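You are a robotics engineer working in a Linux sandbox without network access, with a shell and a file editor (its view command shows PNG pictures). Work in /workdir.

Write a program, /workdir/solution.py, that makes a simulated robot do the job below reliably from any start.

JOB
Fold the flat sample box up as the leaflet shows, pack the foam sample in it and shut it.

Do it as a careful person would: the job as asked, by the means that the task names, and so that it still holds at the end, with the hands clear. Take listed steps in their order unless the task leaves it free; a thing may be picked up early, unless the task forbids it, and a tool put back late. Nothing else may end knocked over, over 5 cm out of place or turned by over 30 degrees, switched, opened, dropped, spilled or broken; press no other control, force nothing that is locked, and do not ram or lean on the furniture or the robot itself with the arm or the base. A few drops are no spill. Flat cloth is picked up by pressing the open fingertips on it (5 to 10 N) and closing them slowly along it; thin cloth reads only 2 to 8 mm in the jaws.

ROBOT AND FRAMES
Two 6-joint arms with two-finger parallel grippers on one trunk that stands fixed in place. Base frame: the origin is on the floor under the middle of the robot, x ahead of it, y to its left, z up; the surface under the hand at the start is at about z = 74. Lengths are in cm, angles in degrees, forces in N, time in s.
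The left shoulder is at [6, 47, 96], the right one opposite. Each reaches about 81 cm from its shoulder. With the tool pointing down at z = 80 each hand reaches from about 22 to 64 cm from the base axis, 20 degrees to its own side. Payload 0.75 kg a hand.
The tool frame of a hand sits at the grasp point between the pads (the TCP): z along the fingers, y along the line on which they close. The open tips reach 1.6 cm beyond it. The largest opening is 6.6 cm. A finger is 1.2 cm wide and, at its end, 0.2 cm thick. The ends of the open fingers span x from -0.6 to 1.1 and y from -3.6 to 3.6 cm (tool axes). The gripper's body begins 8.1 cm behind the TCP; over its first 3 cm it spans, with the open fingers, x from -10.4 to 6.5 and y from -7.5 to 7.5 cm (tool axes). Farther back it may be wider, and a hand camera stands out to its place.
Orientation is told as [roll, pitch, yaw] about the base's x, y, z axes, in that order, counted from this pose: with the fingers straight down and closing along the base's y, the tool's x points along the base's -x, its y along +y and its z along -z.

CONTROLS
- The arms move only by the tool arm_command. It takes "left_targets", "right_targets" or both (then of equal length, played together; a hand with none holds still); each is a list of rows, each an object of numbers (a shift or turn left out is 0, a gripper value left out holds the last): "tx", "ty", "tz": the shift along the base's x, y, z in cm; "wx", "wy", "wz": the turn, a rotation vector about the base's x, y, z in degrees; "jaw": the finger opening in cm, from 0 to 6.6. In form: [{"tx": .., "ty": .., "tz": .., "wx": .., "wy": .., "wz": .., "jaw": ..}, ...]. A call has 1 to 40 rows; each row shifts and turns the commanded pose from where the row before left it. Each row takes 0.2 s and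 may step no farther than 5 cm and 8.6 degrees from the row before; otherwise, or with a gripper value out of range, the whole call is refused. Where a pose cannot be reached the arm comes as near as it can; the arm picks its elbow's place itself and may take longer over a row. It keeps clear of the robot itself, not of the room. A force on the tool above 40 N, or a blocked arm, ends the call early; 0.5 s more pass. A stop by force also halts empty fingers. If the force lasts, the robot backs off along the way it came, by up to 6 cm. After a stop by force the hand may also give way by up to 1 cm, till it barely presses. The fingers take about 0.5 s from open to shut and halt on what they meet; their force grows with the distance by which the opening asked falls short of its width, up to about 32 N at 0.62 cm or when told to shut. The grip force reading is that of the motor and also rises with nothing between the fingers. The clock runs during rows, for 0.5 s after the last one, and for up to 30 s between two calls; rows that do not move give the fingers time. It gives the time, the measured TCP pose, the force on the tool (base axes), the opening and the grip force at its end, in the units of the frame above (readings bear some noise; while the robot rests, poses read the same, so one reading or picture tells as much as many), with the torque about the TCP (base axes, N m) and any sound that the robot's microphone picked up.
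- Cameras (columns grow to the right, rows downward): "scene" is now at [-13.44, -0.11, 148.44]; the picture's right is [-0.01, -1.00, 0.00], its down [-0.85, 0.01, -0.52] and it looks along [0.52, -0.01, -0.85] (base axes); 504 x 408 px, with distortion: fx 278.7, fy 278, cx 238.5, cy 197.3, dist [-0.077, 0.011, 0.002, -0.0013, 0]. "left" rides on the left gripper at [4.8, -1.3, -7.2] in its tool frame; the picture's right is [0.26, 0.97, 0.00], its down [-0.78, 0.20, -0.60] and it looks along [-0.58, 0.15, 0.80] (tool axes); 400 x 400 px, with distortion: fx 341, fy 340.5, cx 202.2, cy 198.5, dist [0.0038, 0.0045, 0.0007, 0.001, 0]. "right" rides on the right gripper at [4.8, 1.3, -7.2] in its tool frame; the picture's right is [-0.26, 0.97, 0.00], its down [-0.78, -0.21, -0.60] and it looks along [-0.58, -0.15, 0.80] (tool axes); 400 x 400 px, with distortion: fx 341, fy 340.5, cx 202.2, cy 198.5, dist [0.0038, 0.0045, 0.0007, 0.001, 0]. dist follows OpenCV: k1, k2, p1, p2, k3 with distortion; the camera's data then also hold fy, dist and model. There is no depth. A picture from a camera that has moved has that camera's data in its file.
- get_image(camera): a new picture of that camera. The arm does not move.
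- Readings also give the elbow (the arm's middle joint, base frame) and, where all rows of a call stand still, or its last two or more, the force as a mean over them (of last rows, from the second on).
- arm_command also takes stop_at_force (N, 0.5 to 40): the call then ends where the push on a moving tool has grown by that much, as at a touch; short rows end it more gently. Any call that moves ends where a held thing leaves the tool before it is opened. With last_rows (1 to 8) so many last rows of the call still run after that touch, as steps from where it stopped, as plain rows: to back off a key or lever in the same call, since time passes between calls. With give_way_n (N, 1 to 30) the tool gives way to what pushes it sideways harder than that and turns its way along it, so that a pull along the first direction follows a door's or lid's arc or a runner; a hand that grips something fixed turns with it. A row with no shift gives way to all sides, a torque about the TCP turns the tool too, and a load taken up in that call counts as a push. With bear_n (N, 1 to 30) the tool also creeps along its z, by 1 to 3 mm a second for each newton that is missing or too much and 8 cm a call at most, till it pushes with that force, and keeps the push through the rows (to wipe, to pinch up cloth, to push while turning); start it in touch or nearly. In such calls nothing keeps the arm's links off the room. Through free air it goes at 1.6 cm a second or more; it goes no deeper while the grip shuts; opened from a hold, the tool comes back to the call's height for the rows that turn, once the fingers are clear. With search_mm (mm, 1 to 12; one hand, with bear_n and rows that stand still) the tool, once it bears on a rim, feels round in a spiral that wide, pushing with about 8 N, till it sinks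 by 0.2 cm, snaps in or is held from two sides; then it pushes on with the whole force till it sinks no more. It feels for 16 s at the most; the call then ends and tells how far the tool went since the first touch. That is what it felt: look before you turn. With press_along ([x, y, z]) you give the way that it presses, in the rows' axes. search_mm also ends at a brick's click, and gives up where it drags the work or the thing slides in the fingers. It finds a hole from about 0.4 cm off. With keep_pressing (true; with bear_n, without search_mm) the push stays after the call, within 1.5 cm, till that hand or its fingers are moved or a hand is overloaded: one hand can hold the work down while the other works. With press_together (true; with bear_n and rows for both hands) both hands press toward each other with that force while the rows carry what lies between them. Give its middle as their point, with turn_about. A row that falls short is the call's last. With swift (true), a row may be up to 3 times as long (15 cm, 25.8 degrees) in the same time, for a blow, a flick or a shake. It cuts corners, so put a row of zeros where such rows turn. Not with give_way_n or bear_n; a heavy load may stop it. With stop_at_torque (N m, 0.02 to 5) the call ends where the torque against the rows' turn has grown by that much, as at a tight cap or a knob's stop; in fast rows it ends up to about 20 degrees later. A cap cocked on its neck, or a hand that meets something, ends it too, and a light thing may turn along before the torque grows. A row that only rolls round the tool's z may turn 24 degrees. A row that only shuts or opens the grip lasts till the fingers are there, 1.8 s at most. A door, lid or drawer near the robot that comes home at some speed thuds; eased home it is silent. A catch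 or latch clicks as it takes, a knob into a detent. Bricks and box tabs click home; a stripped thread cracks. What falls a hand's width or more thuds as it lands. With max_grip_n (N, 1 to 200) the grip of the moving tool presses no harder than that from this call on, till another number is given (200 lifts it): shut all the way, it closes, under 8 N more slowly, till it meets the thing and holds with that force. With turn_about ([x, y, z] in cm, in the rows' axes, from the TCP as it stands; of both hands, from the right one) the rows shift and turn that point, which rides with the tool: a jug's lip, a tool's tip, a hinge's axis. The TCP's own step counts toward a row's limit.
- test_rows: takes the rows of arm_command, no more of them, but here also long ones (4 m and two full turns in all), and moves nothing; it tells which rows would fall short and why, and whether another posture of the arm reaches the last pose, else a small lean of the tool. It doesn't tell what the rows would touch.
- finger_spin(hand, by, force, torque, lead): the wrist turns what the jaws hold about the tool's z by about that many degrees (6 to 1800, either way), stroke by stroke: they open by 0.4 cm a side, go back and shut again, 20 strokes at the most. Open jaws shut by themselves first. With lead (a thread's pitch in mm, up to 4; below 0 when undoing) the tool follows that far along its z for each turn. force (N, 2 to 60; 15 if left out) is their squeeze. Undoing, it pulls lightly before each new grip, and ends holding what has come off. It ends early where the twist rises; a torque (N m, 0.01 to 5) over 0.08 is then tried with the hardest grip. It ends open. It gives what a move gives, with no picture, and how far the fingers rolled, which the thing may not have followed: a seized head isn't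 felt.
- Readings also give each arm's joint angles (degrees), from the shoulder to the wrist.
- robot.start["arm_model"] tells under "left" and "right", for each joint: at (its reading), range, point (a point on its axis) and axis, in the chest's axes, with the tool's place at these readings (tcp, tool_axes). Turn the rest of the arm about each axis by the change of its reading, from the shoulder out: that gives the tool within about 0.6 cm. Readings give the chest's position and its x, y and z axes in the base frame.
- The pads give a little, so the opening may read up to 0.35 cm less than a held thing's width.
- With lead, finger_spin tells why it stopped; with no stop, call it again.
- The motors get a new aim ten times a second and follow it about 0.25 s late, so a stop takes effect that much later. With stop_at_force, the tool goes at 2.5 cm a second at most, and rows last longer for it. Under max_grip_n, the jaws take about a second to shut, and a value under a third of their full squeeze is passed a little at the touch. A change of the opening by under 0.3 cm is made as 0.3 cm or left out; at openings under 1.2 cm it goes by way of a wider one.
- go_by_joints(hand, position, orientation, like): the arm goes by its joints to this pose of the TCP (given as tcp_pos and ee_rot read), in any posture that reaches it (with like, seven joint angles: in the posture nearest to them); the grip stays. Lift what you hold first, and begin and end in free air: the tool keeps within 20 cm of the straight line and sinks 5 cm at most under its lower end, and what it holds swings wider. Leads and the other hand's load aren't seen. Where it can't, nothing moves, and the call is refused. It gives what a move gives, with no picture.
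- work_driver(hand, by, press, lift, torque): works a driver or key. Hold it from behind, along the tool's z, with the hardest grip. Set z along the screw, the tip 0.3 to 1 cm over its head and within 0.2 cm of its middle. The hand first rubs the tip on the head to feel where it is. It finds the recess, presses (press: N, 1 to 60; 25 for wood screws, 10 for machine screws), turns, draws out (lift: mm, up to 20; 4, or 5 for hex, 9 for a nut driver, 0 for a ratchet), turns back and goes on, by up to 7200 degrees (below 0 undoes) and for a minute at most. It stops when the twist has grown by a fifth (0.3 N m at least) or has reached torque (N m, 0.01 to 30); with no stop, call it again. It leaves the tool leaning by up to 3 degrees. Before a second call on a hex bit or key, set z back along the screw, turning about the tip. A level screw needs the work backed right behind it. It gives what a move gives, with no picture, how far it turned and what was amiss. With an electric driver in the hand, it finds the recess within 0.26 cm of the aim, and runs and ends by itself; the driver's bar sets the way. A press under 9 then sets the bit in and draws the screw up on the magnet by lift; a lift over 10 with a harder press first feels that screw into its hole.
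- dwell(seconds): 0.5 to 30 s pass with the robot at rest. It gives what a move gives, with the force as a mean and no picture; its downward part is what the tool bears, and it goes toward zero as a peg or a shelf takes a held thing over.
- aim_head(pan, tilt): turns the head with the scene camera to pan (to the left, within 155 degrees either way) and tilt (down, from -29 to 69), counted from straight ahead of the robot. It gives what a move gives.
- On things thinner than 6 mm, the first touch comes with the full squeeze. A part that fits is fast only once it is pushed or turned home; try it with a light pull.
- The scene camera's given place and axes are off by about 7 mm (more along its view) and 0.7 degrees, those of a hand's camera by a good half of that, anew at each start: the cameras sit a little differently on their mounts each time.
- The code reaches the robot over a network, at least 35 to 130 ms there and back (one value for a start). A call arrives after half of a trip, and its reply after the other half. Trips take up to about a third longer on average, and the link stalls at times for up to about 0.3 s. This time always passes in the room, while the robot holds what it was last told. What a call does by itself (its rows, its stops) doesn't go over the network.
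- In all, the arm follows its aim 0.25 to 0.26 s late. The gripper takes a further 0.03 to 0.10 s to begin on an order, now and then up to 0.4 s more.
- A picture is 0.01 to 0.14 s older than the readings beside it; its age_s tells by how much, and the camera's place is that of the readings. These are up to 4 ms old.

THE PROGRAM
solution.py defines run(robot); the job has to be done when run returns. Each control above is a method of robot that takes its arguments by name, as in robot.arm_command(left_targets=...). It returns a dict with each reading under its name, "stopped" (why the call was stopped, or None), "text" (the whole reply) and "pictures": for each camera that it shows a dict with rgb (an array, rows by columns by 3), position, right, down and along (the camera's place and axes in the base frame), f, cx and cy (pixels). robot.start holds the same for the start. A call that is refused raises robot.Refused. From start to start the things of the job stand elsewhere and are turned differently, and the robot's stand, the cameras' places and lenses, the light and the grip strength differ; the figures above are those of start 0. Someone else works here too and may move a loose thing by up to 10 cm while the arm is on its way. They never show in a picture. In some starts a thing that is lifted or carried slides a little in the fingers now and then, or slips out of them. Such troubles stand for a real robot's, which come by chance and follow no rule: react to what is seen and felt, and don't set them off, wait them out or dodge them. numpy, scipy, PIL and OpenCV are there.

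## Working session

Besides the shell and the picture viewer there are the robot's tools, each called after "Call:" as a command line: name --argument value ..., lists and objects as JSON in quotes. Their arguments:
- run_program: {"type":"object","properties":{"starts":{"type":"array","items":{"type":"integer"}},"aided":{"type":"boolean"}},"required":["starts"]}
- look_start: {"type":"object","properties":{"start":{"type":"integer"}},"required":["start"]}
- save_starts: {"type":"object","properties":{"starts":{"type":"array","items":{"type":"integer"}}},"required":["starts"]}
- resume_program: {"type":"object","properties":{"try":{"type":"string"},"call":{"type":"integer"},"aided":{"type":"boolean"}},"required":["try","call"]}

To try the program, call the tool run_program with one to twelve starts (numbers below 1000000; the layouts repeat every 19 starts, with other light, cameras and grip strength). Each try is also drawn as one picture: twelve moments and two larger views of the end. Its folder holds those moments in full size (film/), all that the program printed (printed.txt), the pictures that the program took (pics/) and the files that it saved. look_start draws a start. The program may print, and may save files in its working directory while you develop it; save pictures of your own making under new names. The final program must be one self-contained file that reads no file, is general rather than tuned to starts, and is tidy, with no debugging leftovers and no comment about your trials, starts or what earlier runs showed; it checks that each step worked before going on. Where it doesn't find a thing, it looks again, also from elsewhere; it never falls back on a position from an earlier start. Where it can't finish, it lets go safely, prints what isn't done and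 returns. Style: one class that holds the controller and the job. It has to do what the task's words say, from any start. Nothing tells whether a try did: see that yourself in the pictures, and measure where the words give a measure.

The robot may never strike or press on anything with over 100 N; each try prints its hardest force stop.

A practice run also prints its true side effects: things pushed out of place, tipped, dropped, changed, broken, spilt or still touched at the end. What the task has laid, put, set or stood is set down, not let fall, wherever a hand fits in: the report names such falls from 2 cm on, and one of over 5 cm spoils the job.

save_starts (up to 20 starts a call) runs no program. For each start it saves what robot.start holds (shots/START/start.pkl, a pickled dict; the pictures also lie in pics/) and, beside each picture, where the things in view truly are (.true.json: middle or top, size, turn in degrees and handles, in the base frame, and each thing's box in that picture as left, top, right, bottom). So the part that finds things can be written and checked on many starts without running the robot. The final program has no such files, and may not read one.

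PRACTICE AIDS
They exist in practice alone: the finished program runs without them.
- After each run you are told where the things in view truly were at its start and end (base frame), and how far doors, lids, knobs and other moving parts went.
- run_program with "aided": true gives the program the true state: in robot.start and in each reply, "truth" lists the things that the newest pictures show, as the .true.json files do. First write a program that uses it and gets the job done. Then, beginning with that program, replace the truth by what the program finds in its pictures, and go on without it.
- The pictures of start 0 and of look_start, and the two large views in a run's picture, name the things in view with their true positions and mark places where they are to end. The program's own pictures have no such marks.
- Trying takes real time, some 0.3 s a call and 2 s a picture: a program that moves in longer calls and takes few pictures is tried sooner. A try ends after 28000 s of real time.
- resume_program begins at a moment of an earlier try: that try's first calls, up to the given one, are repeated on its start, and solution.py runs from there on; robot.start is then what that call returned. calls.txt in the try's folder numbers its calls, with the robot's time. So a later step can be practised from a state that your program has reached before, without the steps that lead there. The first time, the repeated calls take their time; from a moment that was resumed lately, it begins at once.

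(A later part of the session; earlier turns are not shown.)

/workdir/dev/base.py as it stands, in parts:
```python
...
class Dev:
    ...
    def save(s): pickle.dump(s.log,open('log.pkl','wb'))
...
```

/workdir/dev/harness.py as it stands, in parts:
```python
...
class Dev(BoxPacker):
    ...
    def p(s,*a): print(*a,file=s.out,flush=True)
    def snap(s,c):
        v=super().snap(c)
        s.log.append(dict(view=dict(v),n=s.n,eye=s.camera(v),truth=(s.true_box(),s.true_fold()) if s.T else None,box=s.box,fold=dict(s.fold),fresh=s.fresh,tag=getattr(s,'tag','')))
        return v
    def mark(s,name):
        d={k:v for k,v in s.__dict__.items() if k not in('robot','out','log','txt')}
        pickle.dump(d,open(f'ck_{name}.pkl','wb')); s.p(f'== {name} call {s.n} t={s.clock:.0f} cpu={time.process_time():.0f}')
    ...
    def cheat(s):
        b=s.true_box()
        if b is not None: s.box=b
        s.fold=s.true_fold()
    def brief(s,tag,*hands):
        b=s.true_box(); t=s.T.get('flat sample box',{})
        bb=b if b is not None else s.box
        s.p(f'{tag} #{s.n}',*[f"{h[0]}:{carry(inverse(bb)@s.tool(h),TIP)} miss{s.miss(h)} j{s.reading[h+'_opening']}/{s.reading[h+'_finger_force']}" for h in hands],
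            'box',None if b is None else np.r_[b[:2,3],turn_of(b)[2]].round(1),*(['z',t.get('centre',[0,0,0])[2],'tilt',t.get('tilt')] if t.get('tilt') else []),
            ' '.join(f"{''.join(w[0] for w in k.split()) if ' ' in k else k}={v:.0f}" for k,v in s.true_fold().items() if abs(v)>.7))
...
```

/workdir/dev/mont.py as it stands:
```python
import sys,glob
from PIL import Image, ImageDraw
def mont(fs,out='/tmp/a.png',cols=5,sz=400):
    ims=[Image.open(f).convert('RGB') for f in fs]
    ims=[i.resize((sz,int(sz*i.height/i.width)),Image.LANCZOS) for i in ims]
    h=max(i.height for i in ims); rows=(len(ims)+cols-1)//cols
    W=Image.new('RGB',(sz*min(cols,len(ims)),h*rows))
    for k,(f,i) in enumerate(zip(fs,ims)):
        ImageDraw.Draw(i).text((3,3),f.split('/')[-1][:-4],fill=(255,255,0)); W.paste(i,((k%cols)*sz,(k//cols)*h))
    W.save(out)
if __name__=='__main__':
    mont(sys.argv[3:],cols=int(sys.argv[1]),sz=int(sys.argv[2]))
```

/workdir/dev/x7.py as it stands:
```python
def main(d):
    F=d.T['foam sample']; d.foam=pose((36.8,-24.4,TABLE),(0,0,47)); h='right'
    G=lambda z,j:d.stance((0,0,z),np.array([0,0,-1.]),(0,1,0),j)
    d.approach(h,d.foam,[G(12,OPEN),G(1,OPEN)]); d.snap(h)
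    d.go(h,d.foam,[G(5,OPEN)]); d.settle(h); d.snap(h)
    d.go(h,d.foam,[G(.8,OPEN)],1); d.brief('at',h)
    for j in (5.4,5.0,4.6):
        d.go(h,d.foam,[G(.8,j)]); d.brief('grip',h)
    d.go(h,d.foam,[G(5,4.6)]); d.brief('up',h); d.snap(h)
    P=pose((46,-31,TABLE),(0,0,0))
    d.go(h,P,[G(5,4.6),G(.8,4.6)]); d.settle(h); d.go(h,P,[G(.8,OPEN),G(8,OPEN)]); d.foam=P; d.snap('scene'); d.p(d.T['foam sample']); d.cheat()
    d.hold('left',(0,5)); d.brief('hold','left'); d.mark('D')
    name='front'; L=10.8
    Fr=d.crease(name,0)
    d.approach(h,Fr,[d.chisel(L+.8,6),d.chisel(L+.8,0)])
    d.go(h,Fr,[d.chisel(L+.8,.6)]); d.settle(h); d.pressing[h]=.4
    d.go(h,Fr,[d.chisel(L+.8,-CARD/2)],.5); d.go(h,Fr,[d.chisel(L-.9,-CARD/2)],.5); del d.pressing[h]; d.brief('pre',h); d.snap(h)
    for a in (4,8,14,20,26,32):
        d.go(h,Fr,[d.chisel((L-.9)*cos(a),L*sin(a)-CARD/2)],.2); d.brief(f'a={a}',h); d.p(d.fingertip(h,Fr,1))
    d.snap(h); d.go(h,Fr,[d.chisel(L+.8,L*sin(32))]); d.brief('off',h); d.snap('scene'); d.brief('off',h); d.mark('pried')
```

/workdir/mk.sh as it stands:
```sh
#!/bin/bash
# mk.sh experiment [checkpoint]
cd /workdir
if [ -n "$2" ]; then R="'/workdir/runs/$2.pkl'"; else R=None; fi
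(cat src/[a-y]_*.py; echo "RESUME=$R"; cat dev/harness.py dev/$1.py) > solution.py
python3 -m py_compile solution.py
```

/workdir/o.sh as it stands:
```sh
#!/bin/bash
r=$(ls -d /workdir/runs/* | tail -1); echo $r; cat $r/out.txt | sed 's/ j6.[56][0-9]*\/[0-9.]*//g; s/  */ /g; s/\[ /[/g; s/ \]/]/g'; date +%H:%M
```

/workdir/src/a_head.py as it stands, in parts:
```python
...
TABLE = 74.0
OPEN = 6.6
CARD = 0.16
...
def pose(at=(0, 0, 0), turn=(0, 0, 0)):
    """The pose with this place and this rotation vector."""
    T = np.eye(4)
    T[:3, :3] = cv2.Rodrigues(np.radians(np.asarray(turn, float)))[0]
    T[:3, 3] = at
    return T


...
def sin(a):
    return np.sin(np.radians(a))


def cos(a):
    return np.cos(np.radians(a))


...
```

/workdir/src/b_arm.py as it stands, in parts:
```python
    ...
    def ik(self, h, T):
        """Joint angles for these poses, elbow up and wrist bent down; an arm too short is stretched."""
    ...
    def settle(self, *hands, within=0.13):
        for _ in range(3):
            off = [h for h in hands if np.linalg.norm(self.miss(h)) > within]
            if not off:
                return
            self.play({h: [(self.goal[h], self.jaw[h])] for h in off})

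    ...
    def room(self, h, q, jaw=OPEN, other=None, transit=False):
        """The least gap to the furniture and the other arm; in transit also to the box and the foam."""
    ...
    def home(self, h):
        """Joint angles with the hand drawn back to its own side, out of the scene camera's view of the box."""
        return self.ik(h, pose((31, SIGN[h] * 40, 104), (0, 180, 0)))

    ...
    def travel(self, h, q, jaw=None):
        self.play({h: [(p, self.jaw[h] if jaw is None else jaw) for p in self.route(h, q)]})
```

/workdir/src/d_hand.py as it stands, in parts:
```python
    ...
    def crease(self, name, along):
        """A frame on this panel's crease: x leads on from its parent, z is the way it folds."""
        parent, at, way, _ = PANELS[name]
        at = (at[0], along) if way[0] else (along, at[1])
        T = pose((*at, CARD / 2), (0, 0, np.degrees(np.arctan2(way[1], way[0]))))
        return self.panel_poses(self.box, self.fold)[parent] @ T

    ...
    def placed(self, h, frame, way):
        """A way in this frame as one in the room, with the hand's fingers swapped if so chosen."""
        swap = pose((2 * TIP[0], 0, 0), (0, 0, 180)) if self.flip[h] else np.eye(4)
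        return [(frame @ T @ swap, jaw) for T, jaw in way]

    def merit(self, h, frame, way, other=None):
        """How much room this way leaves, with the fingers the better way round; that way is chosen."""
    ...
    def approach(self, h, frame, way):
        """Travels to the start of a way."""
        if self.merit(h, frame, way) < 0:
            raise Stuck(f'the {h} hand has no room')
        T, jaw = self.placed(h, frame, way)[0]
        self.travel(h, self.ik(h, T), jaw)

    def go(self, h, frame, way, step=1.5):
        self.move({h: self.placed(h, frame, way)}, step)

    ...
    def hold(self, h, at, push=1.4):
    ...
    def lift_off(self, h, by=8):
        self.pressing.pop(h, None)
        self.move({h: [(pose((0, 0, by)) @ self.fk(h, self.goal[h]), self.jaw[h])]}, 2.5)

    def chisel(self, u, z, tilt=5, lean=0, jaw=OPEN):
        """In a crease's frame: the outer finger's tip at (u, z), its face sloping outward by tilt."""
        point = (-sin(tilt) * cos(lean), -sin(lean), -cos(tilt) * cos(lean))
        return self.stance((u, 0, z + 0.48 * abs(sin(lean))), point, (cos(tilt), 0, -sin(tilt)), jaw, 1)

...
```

View /tmp/a.png

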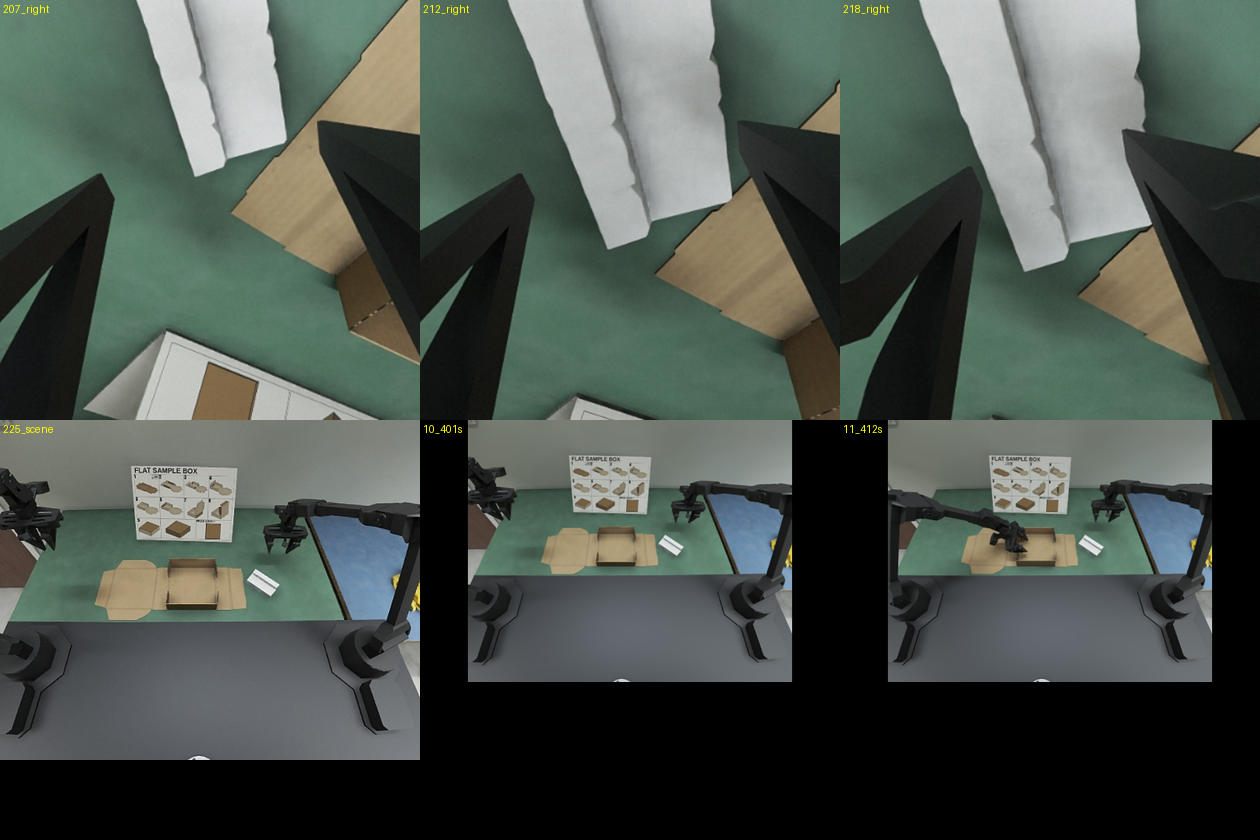

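```bash
cd /workdir; python3 - <<'E'
import json,glob
from PIL import Image
ims=[]
for n in range(19):
    for cam in ('right','scene'):
        f=glob.glob(f'shots/{n}/pics/*{cam}.true.json')
        if not f: continue
        t=json.load(open(f[0])); t=t if isinstance(t,list) else t.get('things',t)
        for x in t:
            if x['name']=='foam sample':
                l,tp,r,b=x['box']; 
                if cam=='right' and (l<2 or r>398 or tp<2): continue
                im=Image.open(f[0].replace('.true.json','.png')).convert('RGB')
                c=((l+r)/2,(tp+b)/2); s=max(r-l,b-tp)*.6
                ims.append(im.crop((c[0]-s,c[1]-s,c[0]+s,c[1]+s)).resize((200,200),Image.BICUBIC)); print(n,cam,x['yaw'],x['centre'],x['size'],end=' | ')
W=Image.new('RGB',(1400,200*((len(ims)+6)//7)))
for k,i in enumerate(ims): W.paste(i,(k%7*200,k//7*200))
W.save('/tmp/a.png')
E
```

```text
0 scene 118.0 [34.4, -22.8, 75.8] [11.0, 5.6, 3.4] | 1 right -79.0 [46.0, -14.0, 75.7] [11.0, 5.6, 3.4] | 1 scene -79.0 [46.0, -14.0, 75.7] [11.0, 5.6, 3.4] | 2 right -27.0 [43.5, -16.6, 75.7] [11.0, 5.6, 3.4] | 2 scene -27.0 [43.5, -16.6, 75.7] [11.0, 5.6, 3.4] | 3 scene -160.0 [33.4, -19.2, 75.7] [11.0, 5.6, 3.4] | 4 right 47.0 [36.8, -24.4, 75.7] [11.0, 5.6, 3.4] | 4 scene 47.0 [36.8, -24.4, 75.7] [11.0, 5.6, 3.4] | 5 right 107.0 [38.2, -4.1, 75.7] [11.0, 5.6, 3.4] | 5 scene 107.0 [38.2, -4.1, 75.7] [11.0, 5.6, 3.4] | 6 scene -176.0 [35.4, -12.2, 75.7] [11.0, 5.6, 3.4] | 7 right -173.0 [37.7, -7.3, 75.7] [11.0, 5.6, 3.4] | 7 scene -173.0 [37.7, -7.3, 75.7] [11.0, 5.6, 3.4] | 8 right 170.0 [56.3, -8.9, 75.7] [11.0, 5.6, 3.4] | 8 scene 170.0 [56.3, -8.9, 75.7] [11.0, 5.6, 3.4] | 9 right -135.0 [39.8, -20.0, 75.7] [11.0, 5.6, 3.4] | 9 scene -135.0 [39.8, -20.0, 75.7] [11.0, 5.6, 3.4] | 10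 right 98.0 [39.5, -5.2, 75.7] [11.0, 5.6, 3.4] | 10 scene 98.0 [39.5, -5.2, 75.7] [11.0, 5.6, 3.4] | 11 right -152.0 [44.0, -7.1, 75.7] [11.0, 5.6, 3.4] | 11 scene -152.0 [44.0, -7.1, 75.7] [11.0, 5.6, 3.4] | 12 right -87.0 [33.2, -11.8, 75.8] [11.0, 5.6, 3.4] | 12 scene -87.0 [33.2, -11.8, 75.8] [11.0, 5.6, 3.4] | 13 right 17.0 [46.0, -15.2, 75.7] [11.0, 5.6, 3.4] | 13 scene 17.0 [46.0, -15.2, 75.7] [11.0, 5.6, 3.4] | 14 scene -169.0 [37.8, -12.0, 75.8] [11.0, 5.6, 3.4] | 15 scene -56.0 [35.6, -9.3, 75.7] [11.0, 5.6, 3.4] | 16 right 40.0 [38.3, -15.2, 75.7] [11.0, 5.6, 3.4] | 16 scene 40.0 [38.3, -15.2, 75.7] [11.0, 5.6, 3.4] | 17 scene -139.0 [33.1, -18.4, 75.9] [11.0, 5.6, 3.4] | 18 right 99.0 [50.0, -20.4, 75.7] [11.0, 5.6, 3.4] | 18 scene 99.0 [50.0, -20.4, 75.7] [11.0, 5.6, 3.4] | 
```

View /tmp/a.png

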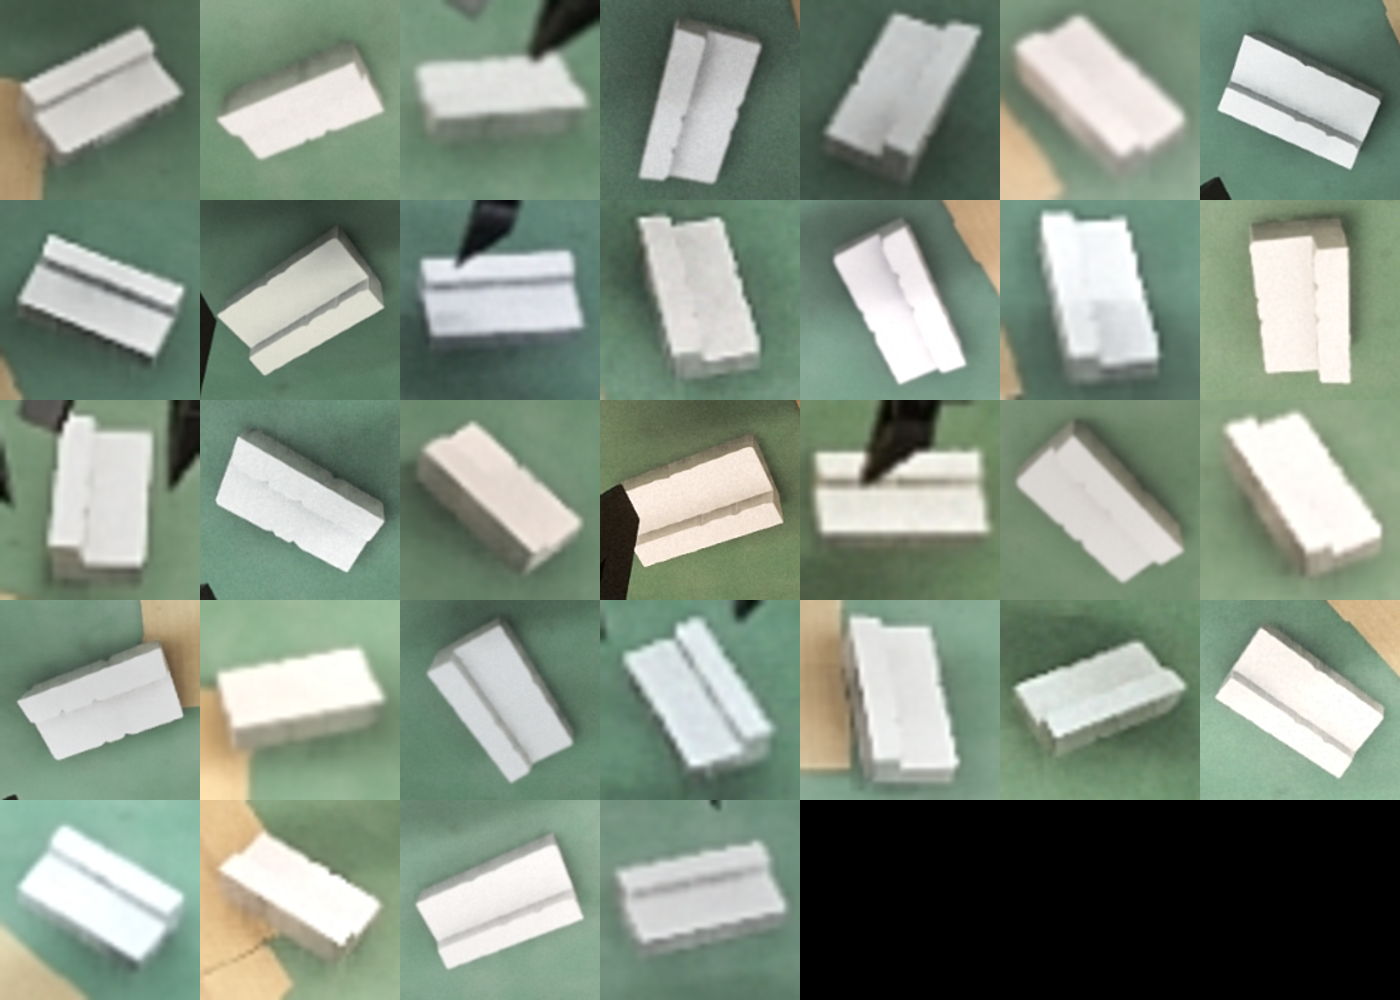

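```bash
cd /workdir; grep -v "^left\|^chest\|^head\|joint\|elbow" runs/024_start4/texts.txt | sed -n '/^8 /,/^14 /p' | head -10;  grep -v "^left\|^chest\|^head\|joint\|elbow" runs/024_start4/texts.txt | sed -n '/^173 /,/^179 /p' | cut -c1-250
```

```text
173 arm_command clock: 389.4
right_tcp_pos: [37.83, -23.05, 76.83]
right_ee_rot: [-2.4, -3.2, 52.9]
right_force: [-0.7, -1.4, 15.1]
right_moment: [-0.03, 0.65, 0.06]
right_opening: 6.57
right_finger_force: 0.3
174 arm_command clock: 390.2
right_tcp_pos: [37.76, -22.93, 76.48]
right_ee_rot: [-2.1, -3.3, 52.8]
right_force: [-1.1, -3.1, 18.5]
right_moment: [-0.03, 0.67, 0.19]
right_opening: 5.43
right_finger_force: 1.3
175 arm_command clock: 391.6
right_tcp_pos: [37.71, -22.84, 76.5]
right_ee_rot: [-2.3, -3.3, 52.1]
right_force: [-4.7, -0.7, 23.2]
right_moment: [0.0, 0.69, 0.06]
right_opening: 5.21
right_finger_force: 5.6
176 arm_command clock: 392.9
right_tcp_pos: [37.85, -22.98, 76.43]
right_ee_rot: [-2.1, -3.5, 52.1]
right_force: [-4.3, 0.4, 24.0]
right_moment: [0.08, 0.9, -0.02]
right_opening: 4.86
right_finger_force: 9.0
177 arm_command clock: 394.1
right_tcp_pos: [37.88, -23.47, 79.35]
right_ee_rot: [-2.6, -1.6, 53.3]
right_force: [-1.5, -0.7, -5.7]
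right_moment: [0.17, -0.14, -0.05]
right_opening: 4.6
right_finger_force: 0.0
178 get_image taken
179 arm_command clock: 396.9
```

```bash
cd /workdir; python3 - <<'E'
s=open('dev/x7.py').read()
s=s.replace("d.foam=pose((36.8,-24.4,TABLE),(0,0,47))","d.p(d.G); d.foam=d.G@pose((36.8,-24.4,TABLE),(0,0,47))").replace("d.hold('left',(0,5))","d.hold('left',(0,1))")
open('dev/x7.py','w').write(s)
E
./mk.sh x7 023_start4/ck_ears
```

```text
(no output)
```

Call:
resume_program --try "023_start4" --call 165 --aided true

```text
start 4: the program ran to its end; ended at 435 s after 43 calls; force stops 0; side effects: sample box is still touched; picture: runs/025_start4/film.png
truly, at the start (base frame, cm): flat sample box middle [36.2, 4.1, 74.1], turned 10.0 degrees; foam sample middle [36.8, -24.4, 75.7], turned 47.0 degrees; flat sample box inside top [36.2, 4.3, 74.2], turned 10.0 degrees; flat sample box inner wall middle [39.2, -12.8, 74.1], turned to -0.0 degrees (shut 90.0, open 0.0); flat sample box left front ear middle [26.2, -9.5, 74.1], turned to -0.0 degrees (shut 90.0, open 0.0); flat sample box wall top middle [38.7, -10.0, 74.1], turned to -0.0 degrees (shut 90.0, open 0.0); flat sample box front wall middle [38.2, -7.3, 74.1], turned to -0.0 degrees (shut 90.0, open 0.0); flat sample box back wall middle [34.1, 15.5, 74.1], turned to -0.0 degrees (shut 90.0, open 0.0); flat sample box left back ear middle [22.2, 13.3, 74.1], turned to 0.0 degrees (shut 90.0, open 0.0); flat sample box lid middle [32.1, 26.5, 74.1], turned to 0.0 degrees (shut 90.0, open 0.0); flat sample box right back ear middle [46.1, 17.6, 74.1], turned to 0.0 degrees (shut 90.0, open 0.0); flat sample box left side middle [24.2, 2.0, 74.1], turned to 0.0 degrees (shut 90.0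, open 0.0); flat sample box left lid wing middle [20.9, 24.9, 74.1], turned to 0.0 degrees (shut 90.0, open 0.0); flat sample box right side middle [48.2, 6.3, 74.1], turned to 0.0 degrees (shut 90.0, open 0.0); flat sample box right front ear middle [50.2, -5.2, 74.1], turned to -0.0 degrees (shut 90.0, open 0.0); flat sample box right lid wing middle [43.2, 28.9, 74.1], turned to 0.0 degrees (shut 90.0, open 0.0)
truly, at the end (base frame, cm): flat sample box middle [36.8, 2.1, 74.1], turned 0.0 degrees; foam sample middle [47.0, -30.9, 75.7], turned 1.0 degrees; flat sample box inside top [36.8, 2.3, 74.2], turned 0.0 degrees; flat sample box inner wall middle [36.9, -14.9, 74.9], turned to 18.2 degrees (shut 90.0, open 0.0); flat sample box wall top middle [36.8, -12.3, 74.1], turned to -0.4 degrees (shut 90.0, open 0.0); flat sample box back wall middle [36.8, 13.7, 74.1], turned to 0.1 degrees (shut 90.0, open 0.0); flat sample box left back ear middle [29.8, 10.7, 76.9], turned to 93.1 degrees (shut 90.0, open 0.0); flat sample box front wall middle [36.8, -9.4, 74.1], turned to 0.0 degrees (shut 90.0, open 0.0); flat sample box left side middle [27.0, 2.1, 76.7], turned to 85.0 degrees (shut 90.0, open 0.0); flat sample box right side middle [46.7, 2.2, 76.7], turned to 84.0 degrees (shut 90.0, open 0.0); flat sample box left front ear middle [29.9, -7.0, 76.9], turned to 82.0 degrees (shut 90.0, open 0.0); flat sample box right front ear middle [43.8, -6.9, 77.0], turned to 83.2 degrees (shut 90.0, open 0.0); flat sample box lid middle [36.8, 24.9, 74.1], turned to -0.1 degrees (shut 90.0, open 0.0); flat sample box left lid wing middle [25.5, 25.3, 74.1], turned to 0.1 degrees (shut 90.0, open 0.0); flat sample box right lid wing middle [48.1, 25.3, 74.1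], turned to 0.1 degrees (shut 90.0, open 0.0); flat sample box lid flap middle [36.8, 35.7, 74.1], turned to 0.0 degrees (shut 90.0, open 0.0)
truly, parts that move: flat sample box inner wall turns from 90 (shut) to 0 (open) degrees: -0 at the start, -0 to 45.6 on the way, 18.2 at the end; flat sample box left front ear turns from 90 (shut) to 0 (open) degrees: -0 at the start, -0 to 82 on the way, 82 at the end; flat sample box wall top turns from 90 (shut) to 0 (open) degrees: -0 at the start, -0.4 to 12.9 on the way, -0.4 at the end; flat sample box front wall turns from 90 (shut) to 0 (open) degrees: -0 at the start, -0.1 to 1.6 on the way, 0 at the end; flat sample box back wall turns from 90 (shut) to 0 (open) degrees: -0 at the start, -0 to 0.1 on the way, 0.1 at the end; flat sample box left back ear turns from 90 (shut) to 0 (open) degrees: 0 at the start, 0 to 93.1 on the way, 93.1 at the end; flat sample box lid turns from 90 (shut) to 0 (open) degrees: 0 at the start, -0.1 to 0 on the way, -0.1 at the end; flat sample box right back ear turns from 90 (shut) to 0 (open) degrees: 0 at the start, 0 to 85.3 on the way, 85.3 at the end
```

```bash
cd /workdir; ./o.sh
```

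```text
/workdir/runs/025_start4
[[1. 0.01 0. -0.61]
 [-0.01 1. 0. 0.36]
 [0. 0. 1. 0.]
 [0. 0. 0. 1.]]
at #173 r:[0.46 -26.6 0.87] miss[0.01 -0.03 -0.07] box [35.8 2.1 -1.] fs=84 ffe=83 fbe=85 ns=85 nfe=82 nbe=93
grip #174 r:[0.52 -26.61 0.77] miss[-0.05 -0.02 0.03] j5.28/1.3 box [35.8 2.1 -1.] fs=84 ffe=83 fbe=85 ns=85 nfe=82 nbe=93
grip #175 r:[0.69 -26.51 1.1] miss[-0.22 -0.12 -0.3] j5.02/1.0 box [35.8 2.1 -1.] fs=84 ffe=83 fbe=85 ns=85 nfe=82 nbe=93
grip #176 r:[0.51 -26.6 0.75] miss[-0.04 -0.03 0.05] j4.6/1.9 box [35.8 2.1 -1.] fs=84 ffe=83 fbe=85 ns=85 nfe=82 nbe=93
up #177 r:[0.65 -26.48 5.13] miss[-0.18 -0.15 -0.13] j4.64/1.7 box [35.8 2.1 -1.] fs=84 ffe=83 fbe=85 ns=85 nfe=82 nbe=93
{'name': 'foam sample', 'centre': [47.0, -30.9, 75.7], 'size': [11.0, 5.6, 3.4], 'yaw': 1.0, 'tilt': 0, 'foot_top_z': [74.0, 77.4]}
hold #191 l:[-0.02 0.97 0.45] miss[-0.03 0.11 -0.04] box [35.9 2. -1.1] fs=84 ffe=83 fbe=85 ns=85 nfe=82 nbe=93
== D call 191 t=412 cpu=1
pre #198 r:[-0. -17.02 0.24] miss[-0.05 1.53 0.05] box [35.9 1.9 -1.1] fs=84 ffe=83 fbe=85 ns=85 nfe=82 nbe=93
a=4 #200 r:[0.02 -16.54 0.61] miss[-0.2 1.08 0.43] box [36. 1.9 -1.] front=2 fs=84 ffe=83 fbe=85 ns=85 nfe=82 nbe=93
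[10.96 0.17 0.33]
a=8 #201 r:[-0.05 -16.3 1.79] miss[-0.28 0.83 0.] box [36.1 2. -0.8] top=7 inner=8 fs=84 ffe=83 fbe=85 ns=85 nfe=82 nbe=93
[10.64 0.31 1.47]
a=14 #202 r:[0.07 -15.74 3.18] miss[-0.51 0.33 -0.28] box [36.2 2.1 -0.8] top=13 inner=19 fs=84 ffe=83 fbe=85 ns=85 nfe=82 nbe=93
[9.94 0.48 2.82]
a=20 #203 r:[-0. -14.21 4.84] miss[-0.45 -0.9 -0.86] box [36.2 2.1 -0.8] top=12 inner=46 fs=84 ffe=83 fbe=85 ns=85 nfe=82 nbe=93
[8.39 0.45 4.37]
a=26 #204 r:[-0.95 -14.28 4.67] miss[0.51 -0.43 0.35] box [36.2 2.1 -0.8] inner=18 fs=84 ffe=83 fbe=85 ns=85 nfe=82 nbe=93
[8.48 -0.49 4.28]
a=32 #205 r:[-0.69 -14.07 5.8] miss[0.21 -0.12 0.21] box [36.2 2.1 -0.6] inner=18 fs=84 ffe=83 fbe=85 ns=85 nfe=82 nbe=93
[8.29 -0.18 5.44]
off #207 r:[-0.54 -17.14 6.28] miss[0.04 -0.25 -0.19] box [36.2 2.1 -0.6] inner=18 fs=84 ffe=83 fbe=85 ns=85 nfe=82 nbe=93
off #208 r:[-0.54 -17.14 6.28] miss[0.04 -0.25 -0.19] box [36.2 2.1 -0.6] inner=18 fs=84 ffe=83 fbe=85 ns=85 nfe=82 nbe=93
== pried call 208 t=435 cpu=1
end 208 435.2
20:12
```

```bash
cd /workdir; cat > dev/x8.py <<'E'
def spot(a,f,r=3.7):
    e=lambda a:np.array([cos(a),sin(a)])
    return 5.25*e(a)+.5*e(a+f/2)+r*e(a+f)+CARD/2*e(a+f-90)
def main(d):
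    h='right'; d.cheat(); F=d.crease('front',0)
    def upper(p,t,j): return d.chisel(*(p+j*np.array([cos(t),-sin(t)])),t,0,j)
    def both(f):
        p=spot(90,f); v=p-(CARD/2,3.3)
        return upper(p,max(0,np.degrees(np.arctan2(v[1],-v[0]))),np.hypot(v[0],max(v[1],0)))
    way=[d.chisel(12,5,50),d.chisel(11.8,.25,50),d.chisel(9.4,.25,50)]
    w1=[d.chisel(*spot(a,f),50,0,j) for a,f,j in ((0,18,OPEN),(10,22,OPEN),(22,26,OPEN),(35,30,3),(48,35,0))]
    w2=[upper(spot(a,f),t,j) for a,f,t,j in ((60,40,52,2),(72,46,54,4.5),(84,52,54,5.4))]
    w3=[both(f) for f in (60,75,90,105,120,135,150,165,178)]
    d.p(d.merit(h,F,way+w1+w2+w3),[round(d.room(h,d.ik(h,T),j),1) for T,j in d.placed(h,F,way+w1+w2+w3)])
    d.approach(h,F,way+w1+w2+w3); d.go(h,F,way[1:2]); d.settle(h); d.go(h,F,way[2:],.8); d.brief('under',h)
    for k,w in enumerate(w1+w2+w3):
        d.go(h,F,[w],.7); d.brief(f'{k}',h)
        if 'sound' in d.reading['text']: d.p([l for l in d.reading['text'].split('\n') if 'sound' in l])
    d.go(h,F,[(w3[-1][0],0)]); d.brief('shut',h); d.p([l for l in d.reading['text'].split('\n') if 'sound' in l])
    d.go(h,F,[(w3[-1][0],2)]); d.brief('open',h); d.lift_off(h); d.brief('off',h); d.snap(h); d.travel(h,d.home(h)); d.snap('scene'); d.brief('front',h); d.mark('front')
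E
./mk.sh x8 025_start4/ck_pried
```

```text
(no output)
```

Call:
resume_program --try "025_start4" --call 208 --aided true

```text
start 4: the program ran to its end; ended at 449 s after 6 calls; force stops 1, the hardest at 40 N; side effects: sample box is still touched; picture: runs/026_start4/film.png
truly, at the start (base frame, cm): flat sample box middle [36.2, 4.1, 74.1], turned 10.0 degrees; foam sample middle [36.8, -24.4, 75.7], turned 47.0 degrees; flat sample box inside top [36.2, 4.3, 74.2], turned 10.0 degrees; flat sample box inner wall middle [39.2, -12.8, 74.1], turned to -0.0 degrees (shut 90.0, open 0.0); flat sample box left front ear middle [26.2, -9.5, 74.1], turned to -0.0 degrees (shut 90.0, open 0.0); flat sample box wall top middle [38.7, -10.0, 74.1], turned to -0.0 degrees (shut 90.0, open 0.0); flat sample box front wall middle [38.2, -7.3, 74.1], turned to -0.0 degrees (shut 90.0, open 0.0); flat sample box back wall middle [34.1, 15.5, 74.1], turned to -0.0 degrees (shut 90.0, open 0.0); flat sample box left back ear middle [22.2, 13.3, 74.1], turned to 0.0 degrees (shut 90.0, open 0.0); flat sample box lid middle [32.1, 26.5, 74.1], turned to 0.0 degrees (shut 90.0, open 0.0); flat sample box right back ear middle [46.1, 17.6, 74.1], turned to 0.0 degrees (shut 90.0, open 0.0); flat sample box left side middle [24.2, 2.0, 74.1], turned to 0.0 degrees (shut 90.0, open 0.0); flat sample box left lid wing middle [20.9, 24.9, 74.1], turned to 0.0 degrees (shut 90.0, open 0.0); flat sample box right side middle [48.2, 6.3, 74.1], turned to 0.0 degrees (shut 90.0, open 0.0); flat sample box right front ear middle [50.2, -5.2, 74.1], turned to -0.0 degrees (shut 90.0, open 0.0); flat sample box right lid wing middle [43.2, 28.9, 74.1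], turned to 0.0 degrees (shut 90.0, open 0.0)
truly, at the end (base frame, cm): flat sample box middle [36.9, 2.1, 74.1], turned 0.0 degrees; foam sample middle [47.0, -30.9, 75.7], turned 1.0 degrees; flat sample box inside top [36.9, 2.2, 74.2], turned 0.0 degrees; flat sample box inner wall middle [36.9, -15.0, 74.9], turned to 18.2 degrees (shut 90.0, open 0.0); flat sample box wall top middle [36.9, -12.3, 74.1], turned to -0.4 degrees (shut 90.0, open 0.0); flat sample box front wall middle [36.9, -9.5, 74.1], turned to 0.0 degrees (shut 90.0, open 0.0); flat sample box back wall middle [36.9, 13.6, 74.1], turned to 0.1 degrees (shut 90.0, open 0.0); flat sample box left back ear middle [29.8, 10.6, 76.9], turned to 93.1 degrees (shut 90.0, open 0.0); flat sample box right back ear middle [44.0, 11.0, 76.9], turned to 85.3 degrees (shut 90.0, open 0.0); flat sample box left side middle [27.0, 2.1, 76.7], turned to 85.0 degrees (shut 90.0, open 0.0); flat sample box right side middle [46.7, 2.1, 76.7], turned to 84.0 degrees (shut 90.0, open 0.0); flat sample box right front ear middle [43.9, -7.0, 77.0], turned to 83.2 degrees (shut 90.0, open 0.0); flat sample box lid middle [36.8, 24.8, 74.1], turned to -0.1 degrees (shut 90.0, open 0.0); flat sample box left lid wing middle [25.5, 25.2, 74.1], turned to 0.1 degrees (shut 90.0, open 0.0); flat sample box right lid wing middle [48.2, 25.2, 74.1], turned to 0.1 degrees (shut 90.0, open 0.0); flat sample box lid flap middle [36.8, 35.6, 74.1], turned to 0.0 degrees (shut 90.0, open 0.0)
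truly, parts that move: flat sample box inner wall turns from 90 (shut) to 0 (open) degrees: -0 at the start, -0 to 45.6 on the way, 18.2 at the end; flat sample box left front ear turns from 90 (shut) to 0 (open) degrees: -0 at the start, -0 to -0 on the way, -0 at the end; flat sample box wall top turns from 90 (shut) to 0 (open) degrees: -0 at the start, -0.4 to 12.9 on the way, -0.4 at the end; flat sample box front wall turns from 90 (shut) to 0 (open) degrees: -0 at the start, -0.1 to 1.6 on the way, 0 at the end; flat sample box back wall turns from 90 (shut) to 0 (open) degrees: -0 at the start, -0 to 0.1 on the way, 0.1 at the end; flat sample box left back ear turns from 90 (shut) to 0 (open) degrees: 0 at the start, 0 to 93.1 on the way, 93.1 at the end; flat sample box lid turns from 90 (shut) to 0 (open) degrees: 0 at the start, -0.1 to 0 on the way, -0.1 at the end; flat sample box right back ear turns from 90 (shut) to 0 (open) degrees: 0 at the start, 0 to 85.3 on the way, 85.3 at the end
EXC
```

```bash
cd /workdir; ./o.sh | sed 's/ box \[[^]]*\]//'
```

```text
/workdir/runs/026_start4
0.2917992837975607 [np.float64(8.1), np.float64(3.4), np.float64(3.4), np.float64(4.3), np.float64(6.1), np.float64(8.1), np.float64(8.5), np.float64(8.6), np.float64(8.1), np.float64(6.7), np.float64(5.9), np.float64(5.5), np.float64(5.2), np.float64(4.6), np.float64(3.5), np.float64(1.8), np.float64(0.4), np.float64(0.3), np.float64(0.5), np.float64(0.8)]
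Traceback (most recent call last):
 File "solution.py", line 798, in run
 try: main(d)
 ~~~~^^^
 File "solution.py", line 817, in main
 d.approach(h,F,way+w1+w2+w3); d.go(h,F,way[1:2]); d.settle(h); d.go(h,F,way[2:],.8); d.brief('under',h)
 ~~~~^^^^^^^^^^^^^^^^
 File "solution.py", line 684, in go
 self.move({h: self.placed(h, frame, way)}, step)
 ~~~~~~~~~^^^^^^^^^^^^^^^^^^^^^^^^^^^^^^^^^^^^^^^
 File "solution.py", line 276, in move
 self.play({h: self.line(h, way, step) for h, way in ways.items()}, **options)
 ~~~~~~~~~^^^^^^^^^^^^^^^^^^^^^^^^^^^^^^^^^^^^^^^^^^^^^^^^^^^^^^^^^^^^^^^^^^^^
 File "solution.py", line 245, in play
 raise Stuck(f'a move ended early: {trouble}')
<run_path>.Stuck: a move ended early: stopped in row 4 (right hand): the force on the tool passed its limit at 40 N (the readings are from after the stop); the commanded pose is now the measured one

end 214 449.2
20:15
```

```bash
cd /workdir; grep -v "^left\|^chest\|^head\|elbow" runs/026_start4/texts.txt | tail -n 45 | cut -c1-220; python3 dev/mont.py 2 640 runs/026_start4/film/1[01]*
```

```text
right_ee_rot: [45.5, -2.4, 2.5]
right_force: [-9.8, -10.4, 14.4]
right_moment: [-0.5, 0.18, -0.01]
right_opening: 6.57
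right_finger_force: 0.1
right_joint angles: [26.0, 32.4, 0.0, 124.5, 90.9, 40.0, -59.9]
right joints allow a turn about the tool's z of: [230.0, -110.0]
211 arm_command clock: 446.1
right_tcp_pos: [35.63, -18.24, 76.59]
right_ee_rot: [45.9, -2.6, 3.0]
right_force: [-12.4, -12.6, 15.3]
right_moment: [-0.62, 0.19, -0.11]
right_opening: 6.57
right_finger_force: 0.2
right_joint angles: [25.8, 32.7, 0.0, 124.0, 90.6, 40.6, -60.2]
right joints allow a turn about the tool's z of: [230.0, -110.0]
212 arm_command clock: 447.0
right_tcp_pos: [36.07, -17.73, 76.82]
right_ee_rot: [45.9, -4.0, 3.4]
right_force: [-2.1, -0.8, -4.5]
right_moment: [-0.05, -0.02, 0.01]
right_opening: 6.61
right_finger_force: 0.1
right_joint angles: [26.4, 32.7, 0.0, 123.2, 91.1, 40.0, -60.9]
right joints allow a turn about the tool's z of: [230.0, -110.0]
213 arm_command clock: 447.8
right_tcp_pos: [36.09, -17.84, 76.8]
right_ee_rot: [45.9, -3.8, 3.4]
right_force: [5.5, 3.9, -6.7]
right_moment: [-0.19, -0.07, -0.16]
right_opening: 6.61
right_finger_force: 0.1
right_joint angles: [26.2, 32.6, 0.0, 123.2, 90.8, 40.1, -60.6]
right joints allow a turn about the tool's z of: [230.0, -110.0]
214 arm_command clock: 449.2
right_tcp_pos: [36.29, -16.93, 76.59]
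right_ee_rot: [46.2, -1.6, 1.0]
right_force: [-1.5, -2.7, 5.4]
right_moment: [-0.27, -0.02, -0.21]
right_opening: 6.57
right_finger_force: 0.1
right_joint angles: [27.4, 33.5, 0.0, 121.9, 91.8, 39.6, -57.1]
right joints allow a turn about the tool's z of: [230.0, -110.0]
stops so far: 1, the hardest at 40 N
stopped in row 4 (right hand): the force on the tool passed its limit at 40 N (the readings are from after the stop); the commanded pose is now the measured one
```

View /tmp/a.png

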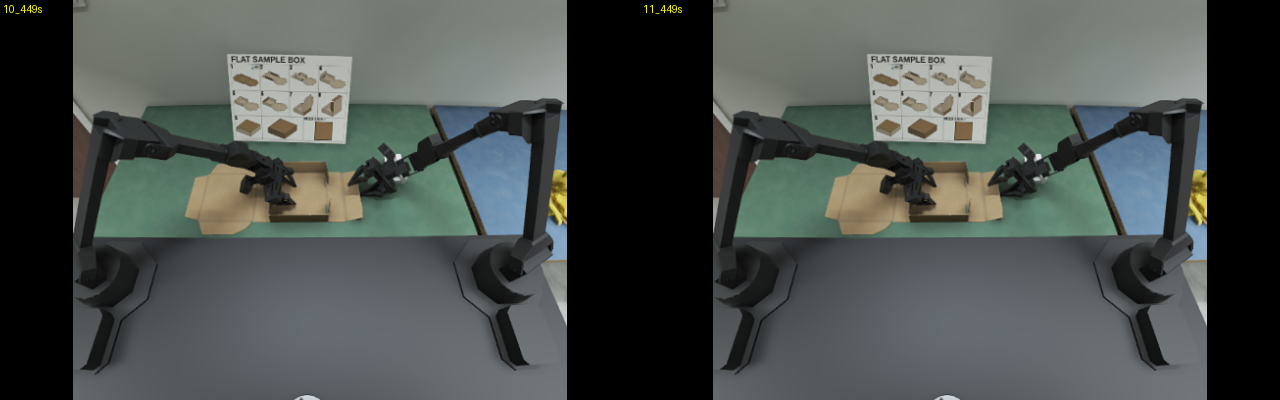

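```bash
cd /workdir; sed -i 's/d.chisel(11.8,.25,50),d.chisel(9.4,.25,50)/d.chisel(11.8,.65,50),d.chisel(9.6,.65,50)/; s/round(d.room(h,d.ik(h,T),j),1)/float(round(d.room(h,d.ik(h,T),j),1))/' dev/x8.py; ./mk.sh x8 025_start4/ck_pried
```

```text
(no output)
```

Call:
resume_program --try "025_start4" --call 208 --aided true

```text
start 4: the program ran to its end; ended at 460 s after 16 calls; force stops 0; side effects: sample box is still touched; sample box front is still touched; sample box inner is still touched; picture: runs/027_start4/film.png
truly, at the start (base frame, cm): flat sample box middle [36.2, 4.1, 74.1], turned 10.0 degrees; foam sample middle [36.8, -24.4, 75.7], turned 47.0 degrees; flat sample box inside top [36.2, 4.3, 74.2], turned 10.0 degrees; flat sample box inner wall middle [39.2, -12.8, 74.1], turned to -0.0 degrees (shut 90.0, open 0.0); flat sample box left front ear middle [26.2, -9.5, 74.1], turned to -0.0 degrees (shut 90.0, open 0.0); flat sample box wall top middle [38.7, -10.0, 74.1], turned to -0.0 degrees (shut 90.0, open 0.0); flat sample box front wall middle [38.2, -7.3, 74.1], turned to -0.0 degrees (shut 90.0, open 0.0); flat sample box back wall middle [34.1, 15.5, 74.1], turned to -0.0 degrees (shut 90.0, open 0.0); flat sample box left back ear middle [22.2, 13.3, 74.1], turned to 0.0 degrees (shut 90.0, open 0.0); flat sample box lid middle [32.1, 26.5, 74.1], turned to 0.0 degrees (shut 90.0, open 0.0); flat sample box right back ear middle [46.1, 17.6, 74.1], turned to 0.0 degrees (shut 90.0, open 0.0); flat sample box left side middle [24.2, 2.0, 74.1], turned to 0.0 degrees (shut 90.0, open 0.0); flat sample box left lid wing middle [20.9, 24.9, 74.1], turned to 0.0 degrees (shut 90.0, open 0.0); flat sample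 box right side middle [48.2, 6.3, 74.1], turned to 0.0 degrees (shut 90.0, open 0.0); flat sample box right front ear middle [50.2, -5.2, 74.1], turned to -0.0 degrees (shut 90.0, open 0.0); flat sample box right lid wing middle [43.2, 28.9, 74.1], turned to 0.0 degrees (shut 90.0, open 0.0)
truly, at the end (base frame, cm): flat sample box middle [36.9, 2.1, 74.1], turned 0.0 degrees; foam sample middle [47.0, -30.9, 75.7], turned 1.0 degrees; flat sample box inside top [36.9, 2.2, 74.2], turned 0.0 degrees; flat sample box wall top middle [36.9, -6.7, 79.5], turned to -2.0 degrees (shut 90.0, open 0.0); flat sample box inner wall middle [36.9, -6.2, 82.3], turned to 11.1 degrees (shut 90.0, open 0.0); flat sample box front wall middle [36.9, -6.8, 76.7], turned to 92.2 degrees (shut 90.0, open 0.0); flat sample box left front ear middle [29.8, -5.9, 77.0], turned to 104.9 degrees (shut 90.0, open 0.0); flat sample box back wall middle [36.9, 13.7, 74.1], turned to 0.1 degrees (shut 90.0, open 0.0); flat sample box left back ear middle [29.7, 10.6, 77.0], turned to 93.1 degrees (shut 90.0, open 0.0); flat sample box right back ear middle [44.1, 11.1, 77.0], turned to 85.3 degrees (shut 90.0, open 0.0); flat sample box left side middle [27.0, 2.1, 76.7], turned to 82.3 degrees (shut 90.0, open 0.0); flat sample box right side middle [46.9, 2.1, 76.7], turned to 82.0 degrees (shut 90.0, open 0.0); flat sample box lid middle [36.8, 24.9, 74.1], turned to -0.1 degrees (shut 90.0, open 0.0); flat sample box left lid wing middle [25.5, 25.2, 74.1], turned to 0.1 degrees (shut 90.0, open 0.0); flat sample box right lid wing middle [48.1, 25.3, 74.1], turned to 0.1 degrees (shut 90.0, open 0.0); flat sample box lid flap middle [36.8, 35.7, 74.1], turned to 0.0 degrees (shut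 90.0, open 0.0)
truly, parts that move: flat sample box inner wall turns from 90 (shut) to 0 (open) degrees: -0 at the start, -0 to 37.9 on the way, 11.1 at the end; flat sample box left front ear turns from 90 (shut) to 0 (open) degrees: -0 at the start, -0 to 104.9 on the way, 104.9 at the end; flat sample box wall top turns from 90 (shut) to 0 (open) degrees: -0 at the start, -5.1 to 11.2 on the way, -2 at the end; flat sample box front wall turns from 90 (shut) to 0 (open) degrees: -0 at the start, -0 to 92.2 on the way, 92.2 at the end; flat sample box back wall turns from 90 (shut) to 0 (open) degrees: -0 at the start, -0 to 0.1 on the way, 0.1 at the end; flat sample box left back ear turns from 90 (shut) to 0 (open) degrees: 0 at the start, 0 to 93.1 on the way, 93.1 at the end; flat sample box lid turns from 90 (shut) to 0 (open) degrees: 0 at the start, -0.1 to 0 on the way, -0.1 at the end; flat sample box right back ear turns from 90 (shut) to 0 (open) degrees: 0 at the start, 0 to 85.3 on the way, 85.3 at the end
EXC
```

```bash
cd /workdir; ./o.sh | sed 's/ box \[[^]]*\]//'
```

```text
/workdir/runs/027_start4
0.2917992837975607 [8.1, 3.8, 3.8, 4.3, 6.1, 8.1, 8.5, 8.6, 8.1, 6.7, 5.9, 5.5, 5.2, 4.6, 3.5, 1.8, 0.4, 0.3, 0.5, 0.8]
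under #214 r:[-0.2 -16.44 3.06] miss[0.15 -0.01 0.2] inner=18 fs=84 ffe=83 fbe=85 ns=85 nfe=82 nbe=93
0 #215 r:[0.11 -16.22 4.] miss[-0.16 0.08 -0.24] front=2 top=1 inner=19 fs=84 ffe=83 fbe=85 ns=85 nfe=82 nbe=93
1 #216 r:[-0.05 -15.57 5.71] miss[-0. -0.1 -0.12] front=9 top=4 inner=25 fs=84 ffe=83 fbe=85 ns=85 nfe=82 nbe=93
2 #217 r:[-0.18 -14.75 7.42] miss[0.12 0.08 0.13] front=17 top=6 inner=29 fs=84 ffe=83 fbe=85 ns=85 nfe=82 nbe=93
3 #218 r:[-0.1 -14.38 7.86] miss[0.04 0.11 0.08] j3.0/0.4 front=30 top=8 inner=33 fs=84 ffe=83 fbe=85 ns=85 nfe=82 nbe=93
4 #219 r:[-0.07 -13.66 7.99] miss[0.01 0.41 0.11] j0.68/33.4 front=37 top=11 inner=38 fs=84 ffe=83 fbe=85 ns=85 nfe=82 nbe=93
5 #220 r:[-0.09 -11.52 8.08] miss[0.02 -0.24 -0.09] j2.13/4.7 front=53 top=9 inner=34 fs=84 ffe=83 fbe=85 ns=84 nfe=83 nbe=93
6 #221 r:[-0.12 -10.33 7.07] miss[0.05 0.09 -0.01] j4.52/0.0 front=63 top=2 inner=20 fs=83 ffe=85 fbe=85 ns=83 nfe=85 nbe=93
7 #222 r:[-0.21 -8.41 5.8] miss[0.13 0.05 0.41] j5.47/0.3 front=76 inner=19 fs=82 ffe=87 fbe=85 ns=83 nfe=87 nbe=93
8 #223 r:[-0.16 -7.3 5.84] miss[0.08 -0.01 -0.3] j5.55/3.3 front=91 top=-5 inner=8 fs=82 ffe=98 fbe=85 ns=83 nfe=99 nbe=93
Traceback (most recent call last):
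 File "solution.py", line 798, in run
 try: main(d)
 ~~~~^^^
 File "solution.py", line 819, in main
 d.go(h,F,[w],.7); d.brief(f'{k}',h)
 ~~~~^^^^^^^^^^^^
 File "solution.py", line 684, in go
 self.move({h: self.placed(h, frame, way)}, step)
 ~~~~~~~~~^^^^^^^^^^^^^^^^^^^^^^^^^^^^^^^^^^^^^^^
 File "solution.py", line 276, in move
 self.play({h: self.line(h, way, step) for h, way in ways.items()}, **options)
 ~~~~~~~~~^^^^^^^^^^^^^^^^^^^^^^^^^^^^^^^^^^^^^^^^^^^^^^^^^^^^^^^^^^^^^^^^^^^^
 File "solution.py", line 245, in play
 raise Stuck(f'a move ended early: {trouble}')
<run_path>.Stuck: a move ended early: stopped in row 2 (right hand): the held thing left the tool; the commanded pose is now the measured one

end 224 460.1
20:17
```

```bash
cd /workdir; cat > dev/x8.py <<'E'
def e(a): return np.array([cos(a),sin(a)])
def spot(a,f,r=3.7): return 5.25*e(a)+.5*e(a+f/2)+r*e(a+f)+CARD/2*e(a+f-90)
def snd(d):
    l=[l for l in d.reading['text'].split('\n') if 'sound' in l or 'hear' in l or 'click' in l]
    if l: d.p(l)
def main(d):
    h='right'; d.cheat(); F=d.crease('front',0)
    def upper(p,t,j): return d.chisel(*(p+j*e(-t)),t,0,j)
    def both(f,a):
        p=spot(a,f); v=p-3.3*e(a)-(CARD/2,0)
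        return upper(p,max(0,np.degrees(np.arctan2(v[1],-v[0]))),np.hypot(v[0],max(v[1],0)))
    way=[d.chisel(12,5,50),d.chisel(11.8,.65,50),d.chisel(9.6,.65,50)]
    w1=[d.chisel(*spot(a,f),50) for a,f in ((0,18),(10,28),(20,36),(35,44),(50,50),(65,55),(80,60))]
    d.approach(h,F,way+w1+[both(f,88) for f in (60,120,178)]); d.go(h,F,way[1:2]); d.settle(h); d.go(h,F,way[2:],.8); d.brief('under',h)
    for k,w in enumerate(w1): d.go(h,F,[w],.7); d.brief(f'{k}',h)
    d.go(h,F,[d.chisel(*spot(50,45),50),d.chisel(12,8,50),upper(np.array([8,7.6]),52,5.4)]); d.brief('back',h); d.mark('half')
    w2=[upper(spot(a,f),52,5.4) for a,f in ((45,30),(60,45),(72,54),(81,60))]
    w3=[both(f,a) for f,a in ((65,85),(80,85),(95,85),(110,85),(125,85),(140,86),(155,88),(168,90),(178,90))]
    for k,w in enumerate(w2+w3): d.go(h,F,[w],.7); d.brief(f'{k}',h); snd(d)
    d.mark('down')
    d.go(h,F,[(w3[-1][0],0)]); d.brief('shut',h); snd(d)
    d.go(h,F,[(w3[-1][0],2)]); d.brief('open',h); d.lift_off(h); d.brief('off',h); d.snap(h); d.travel(h,d.home(h)); d.snap('scene'); d.brief('front',h); d.mark('front')
E
./mk.sh x8 025_start4/ck_pried
```

```text
(no output)
```

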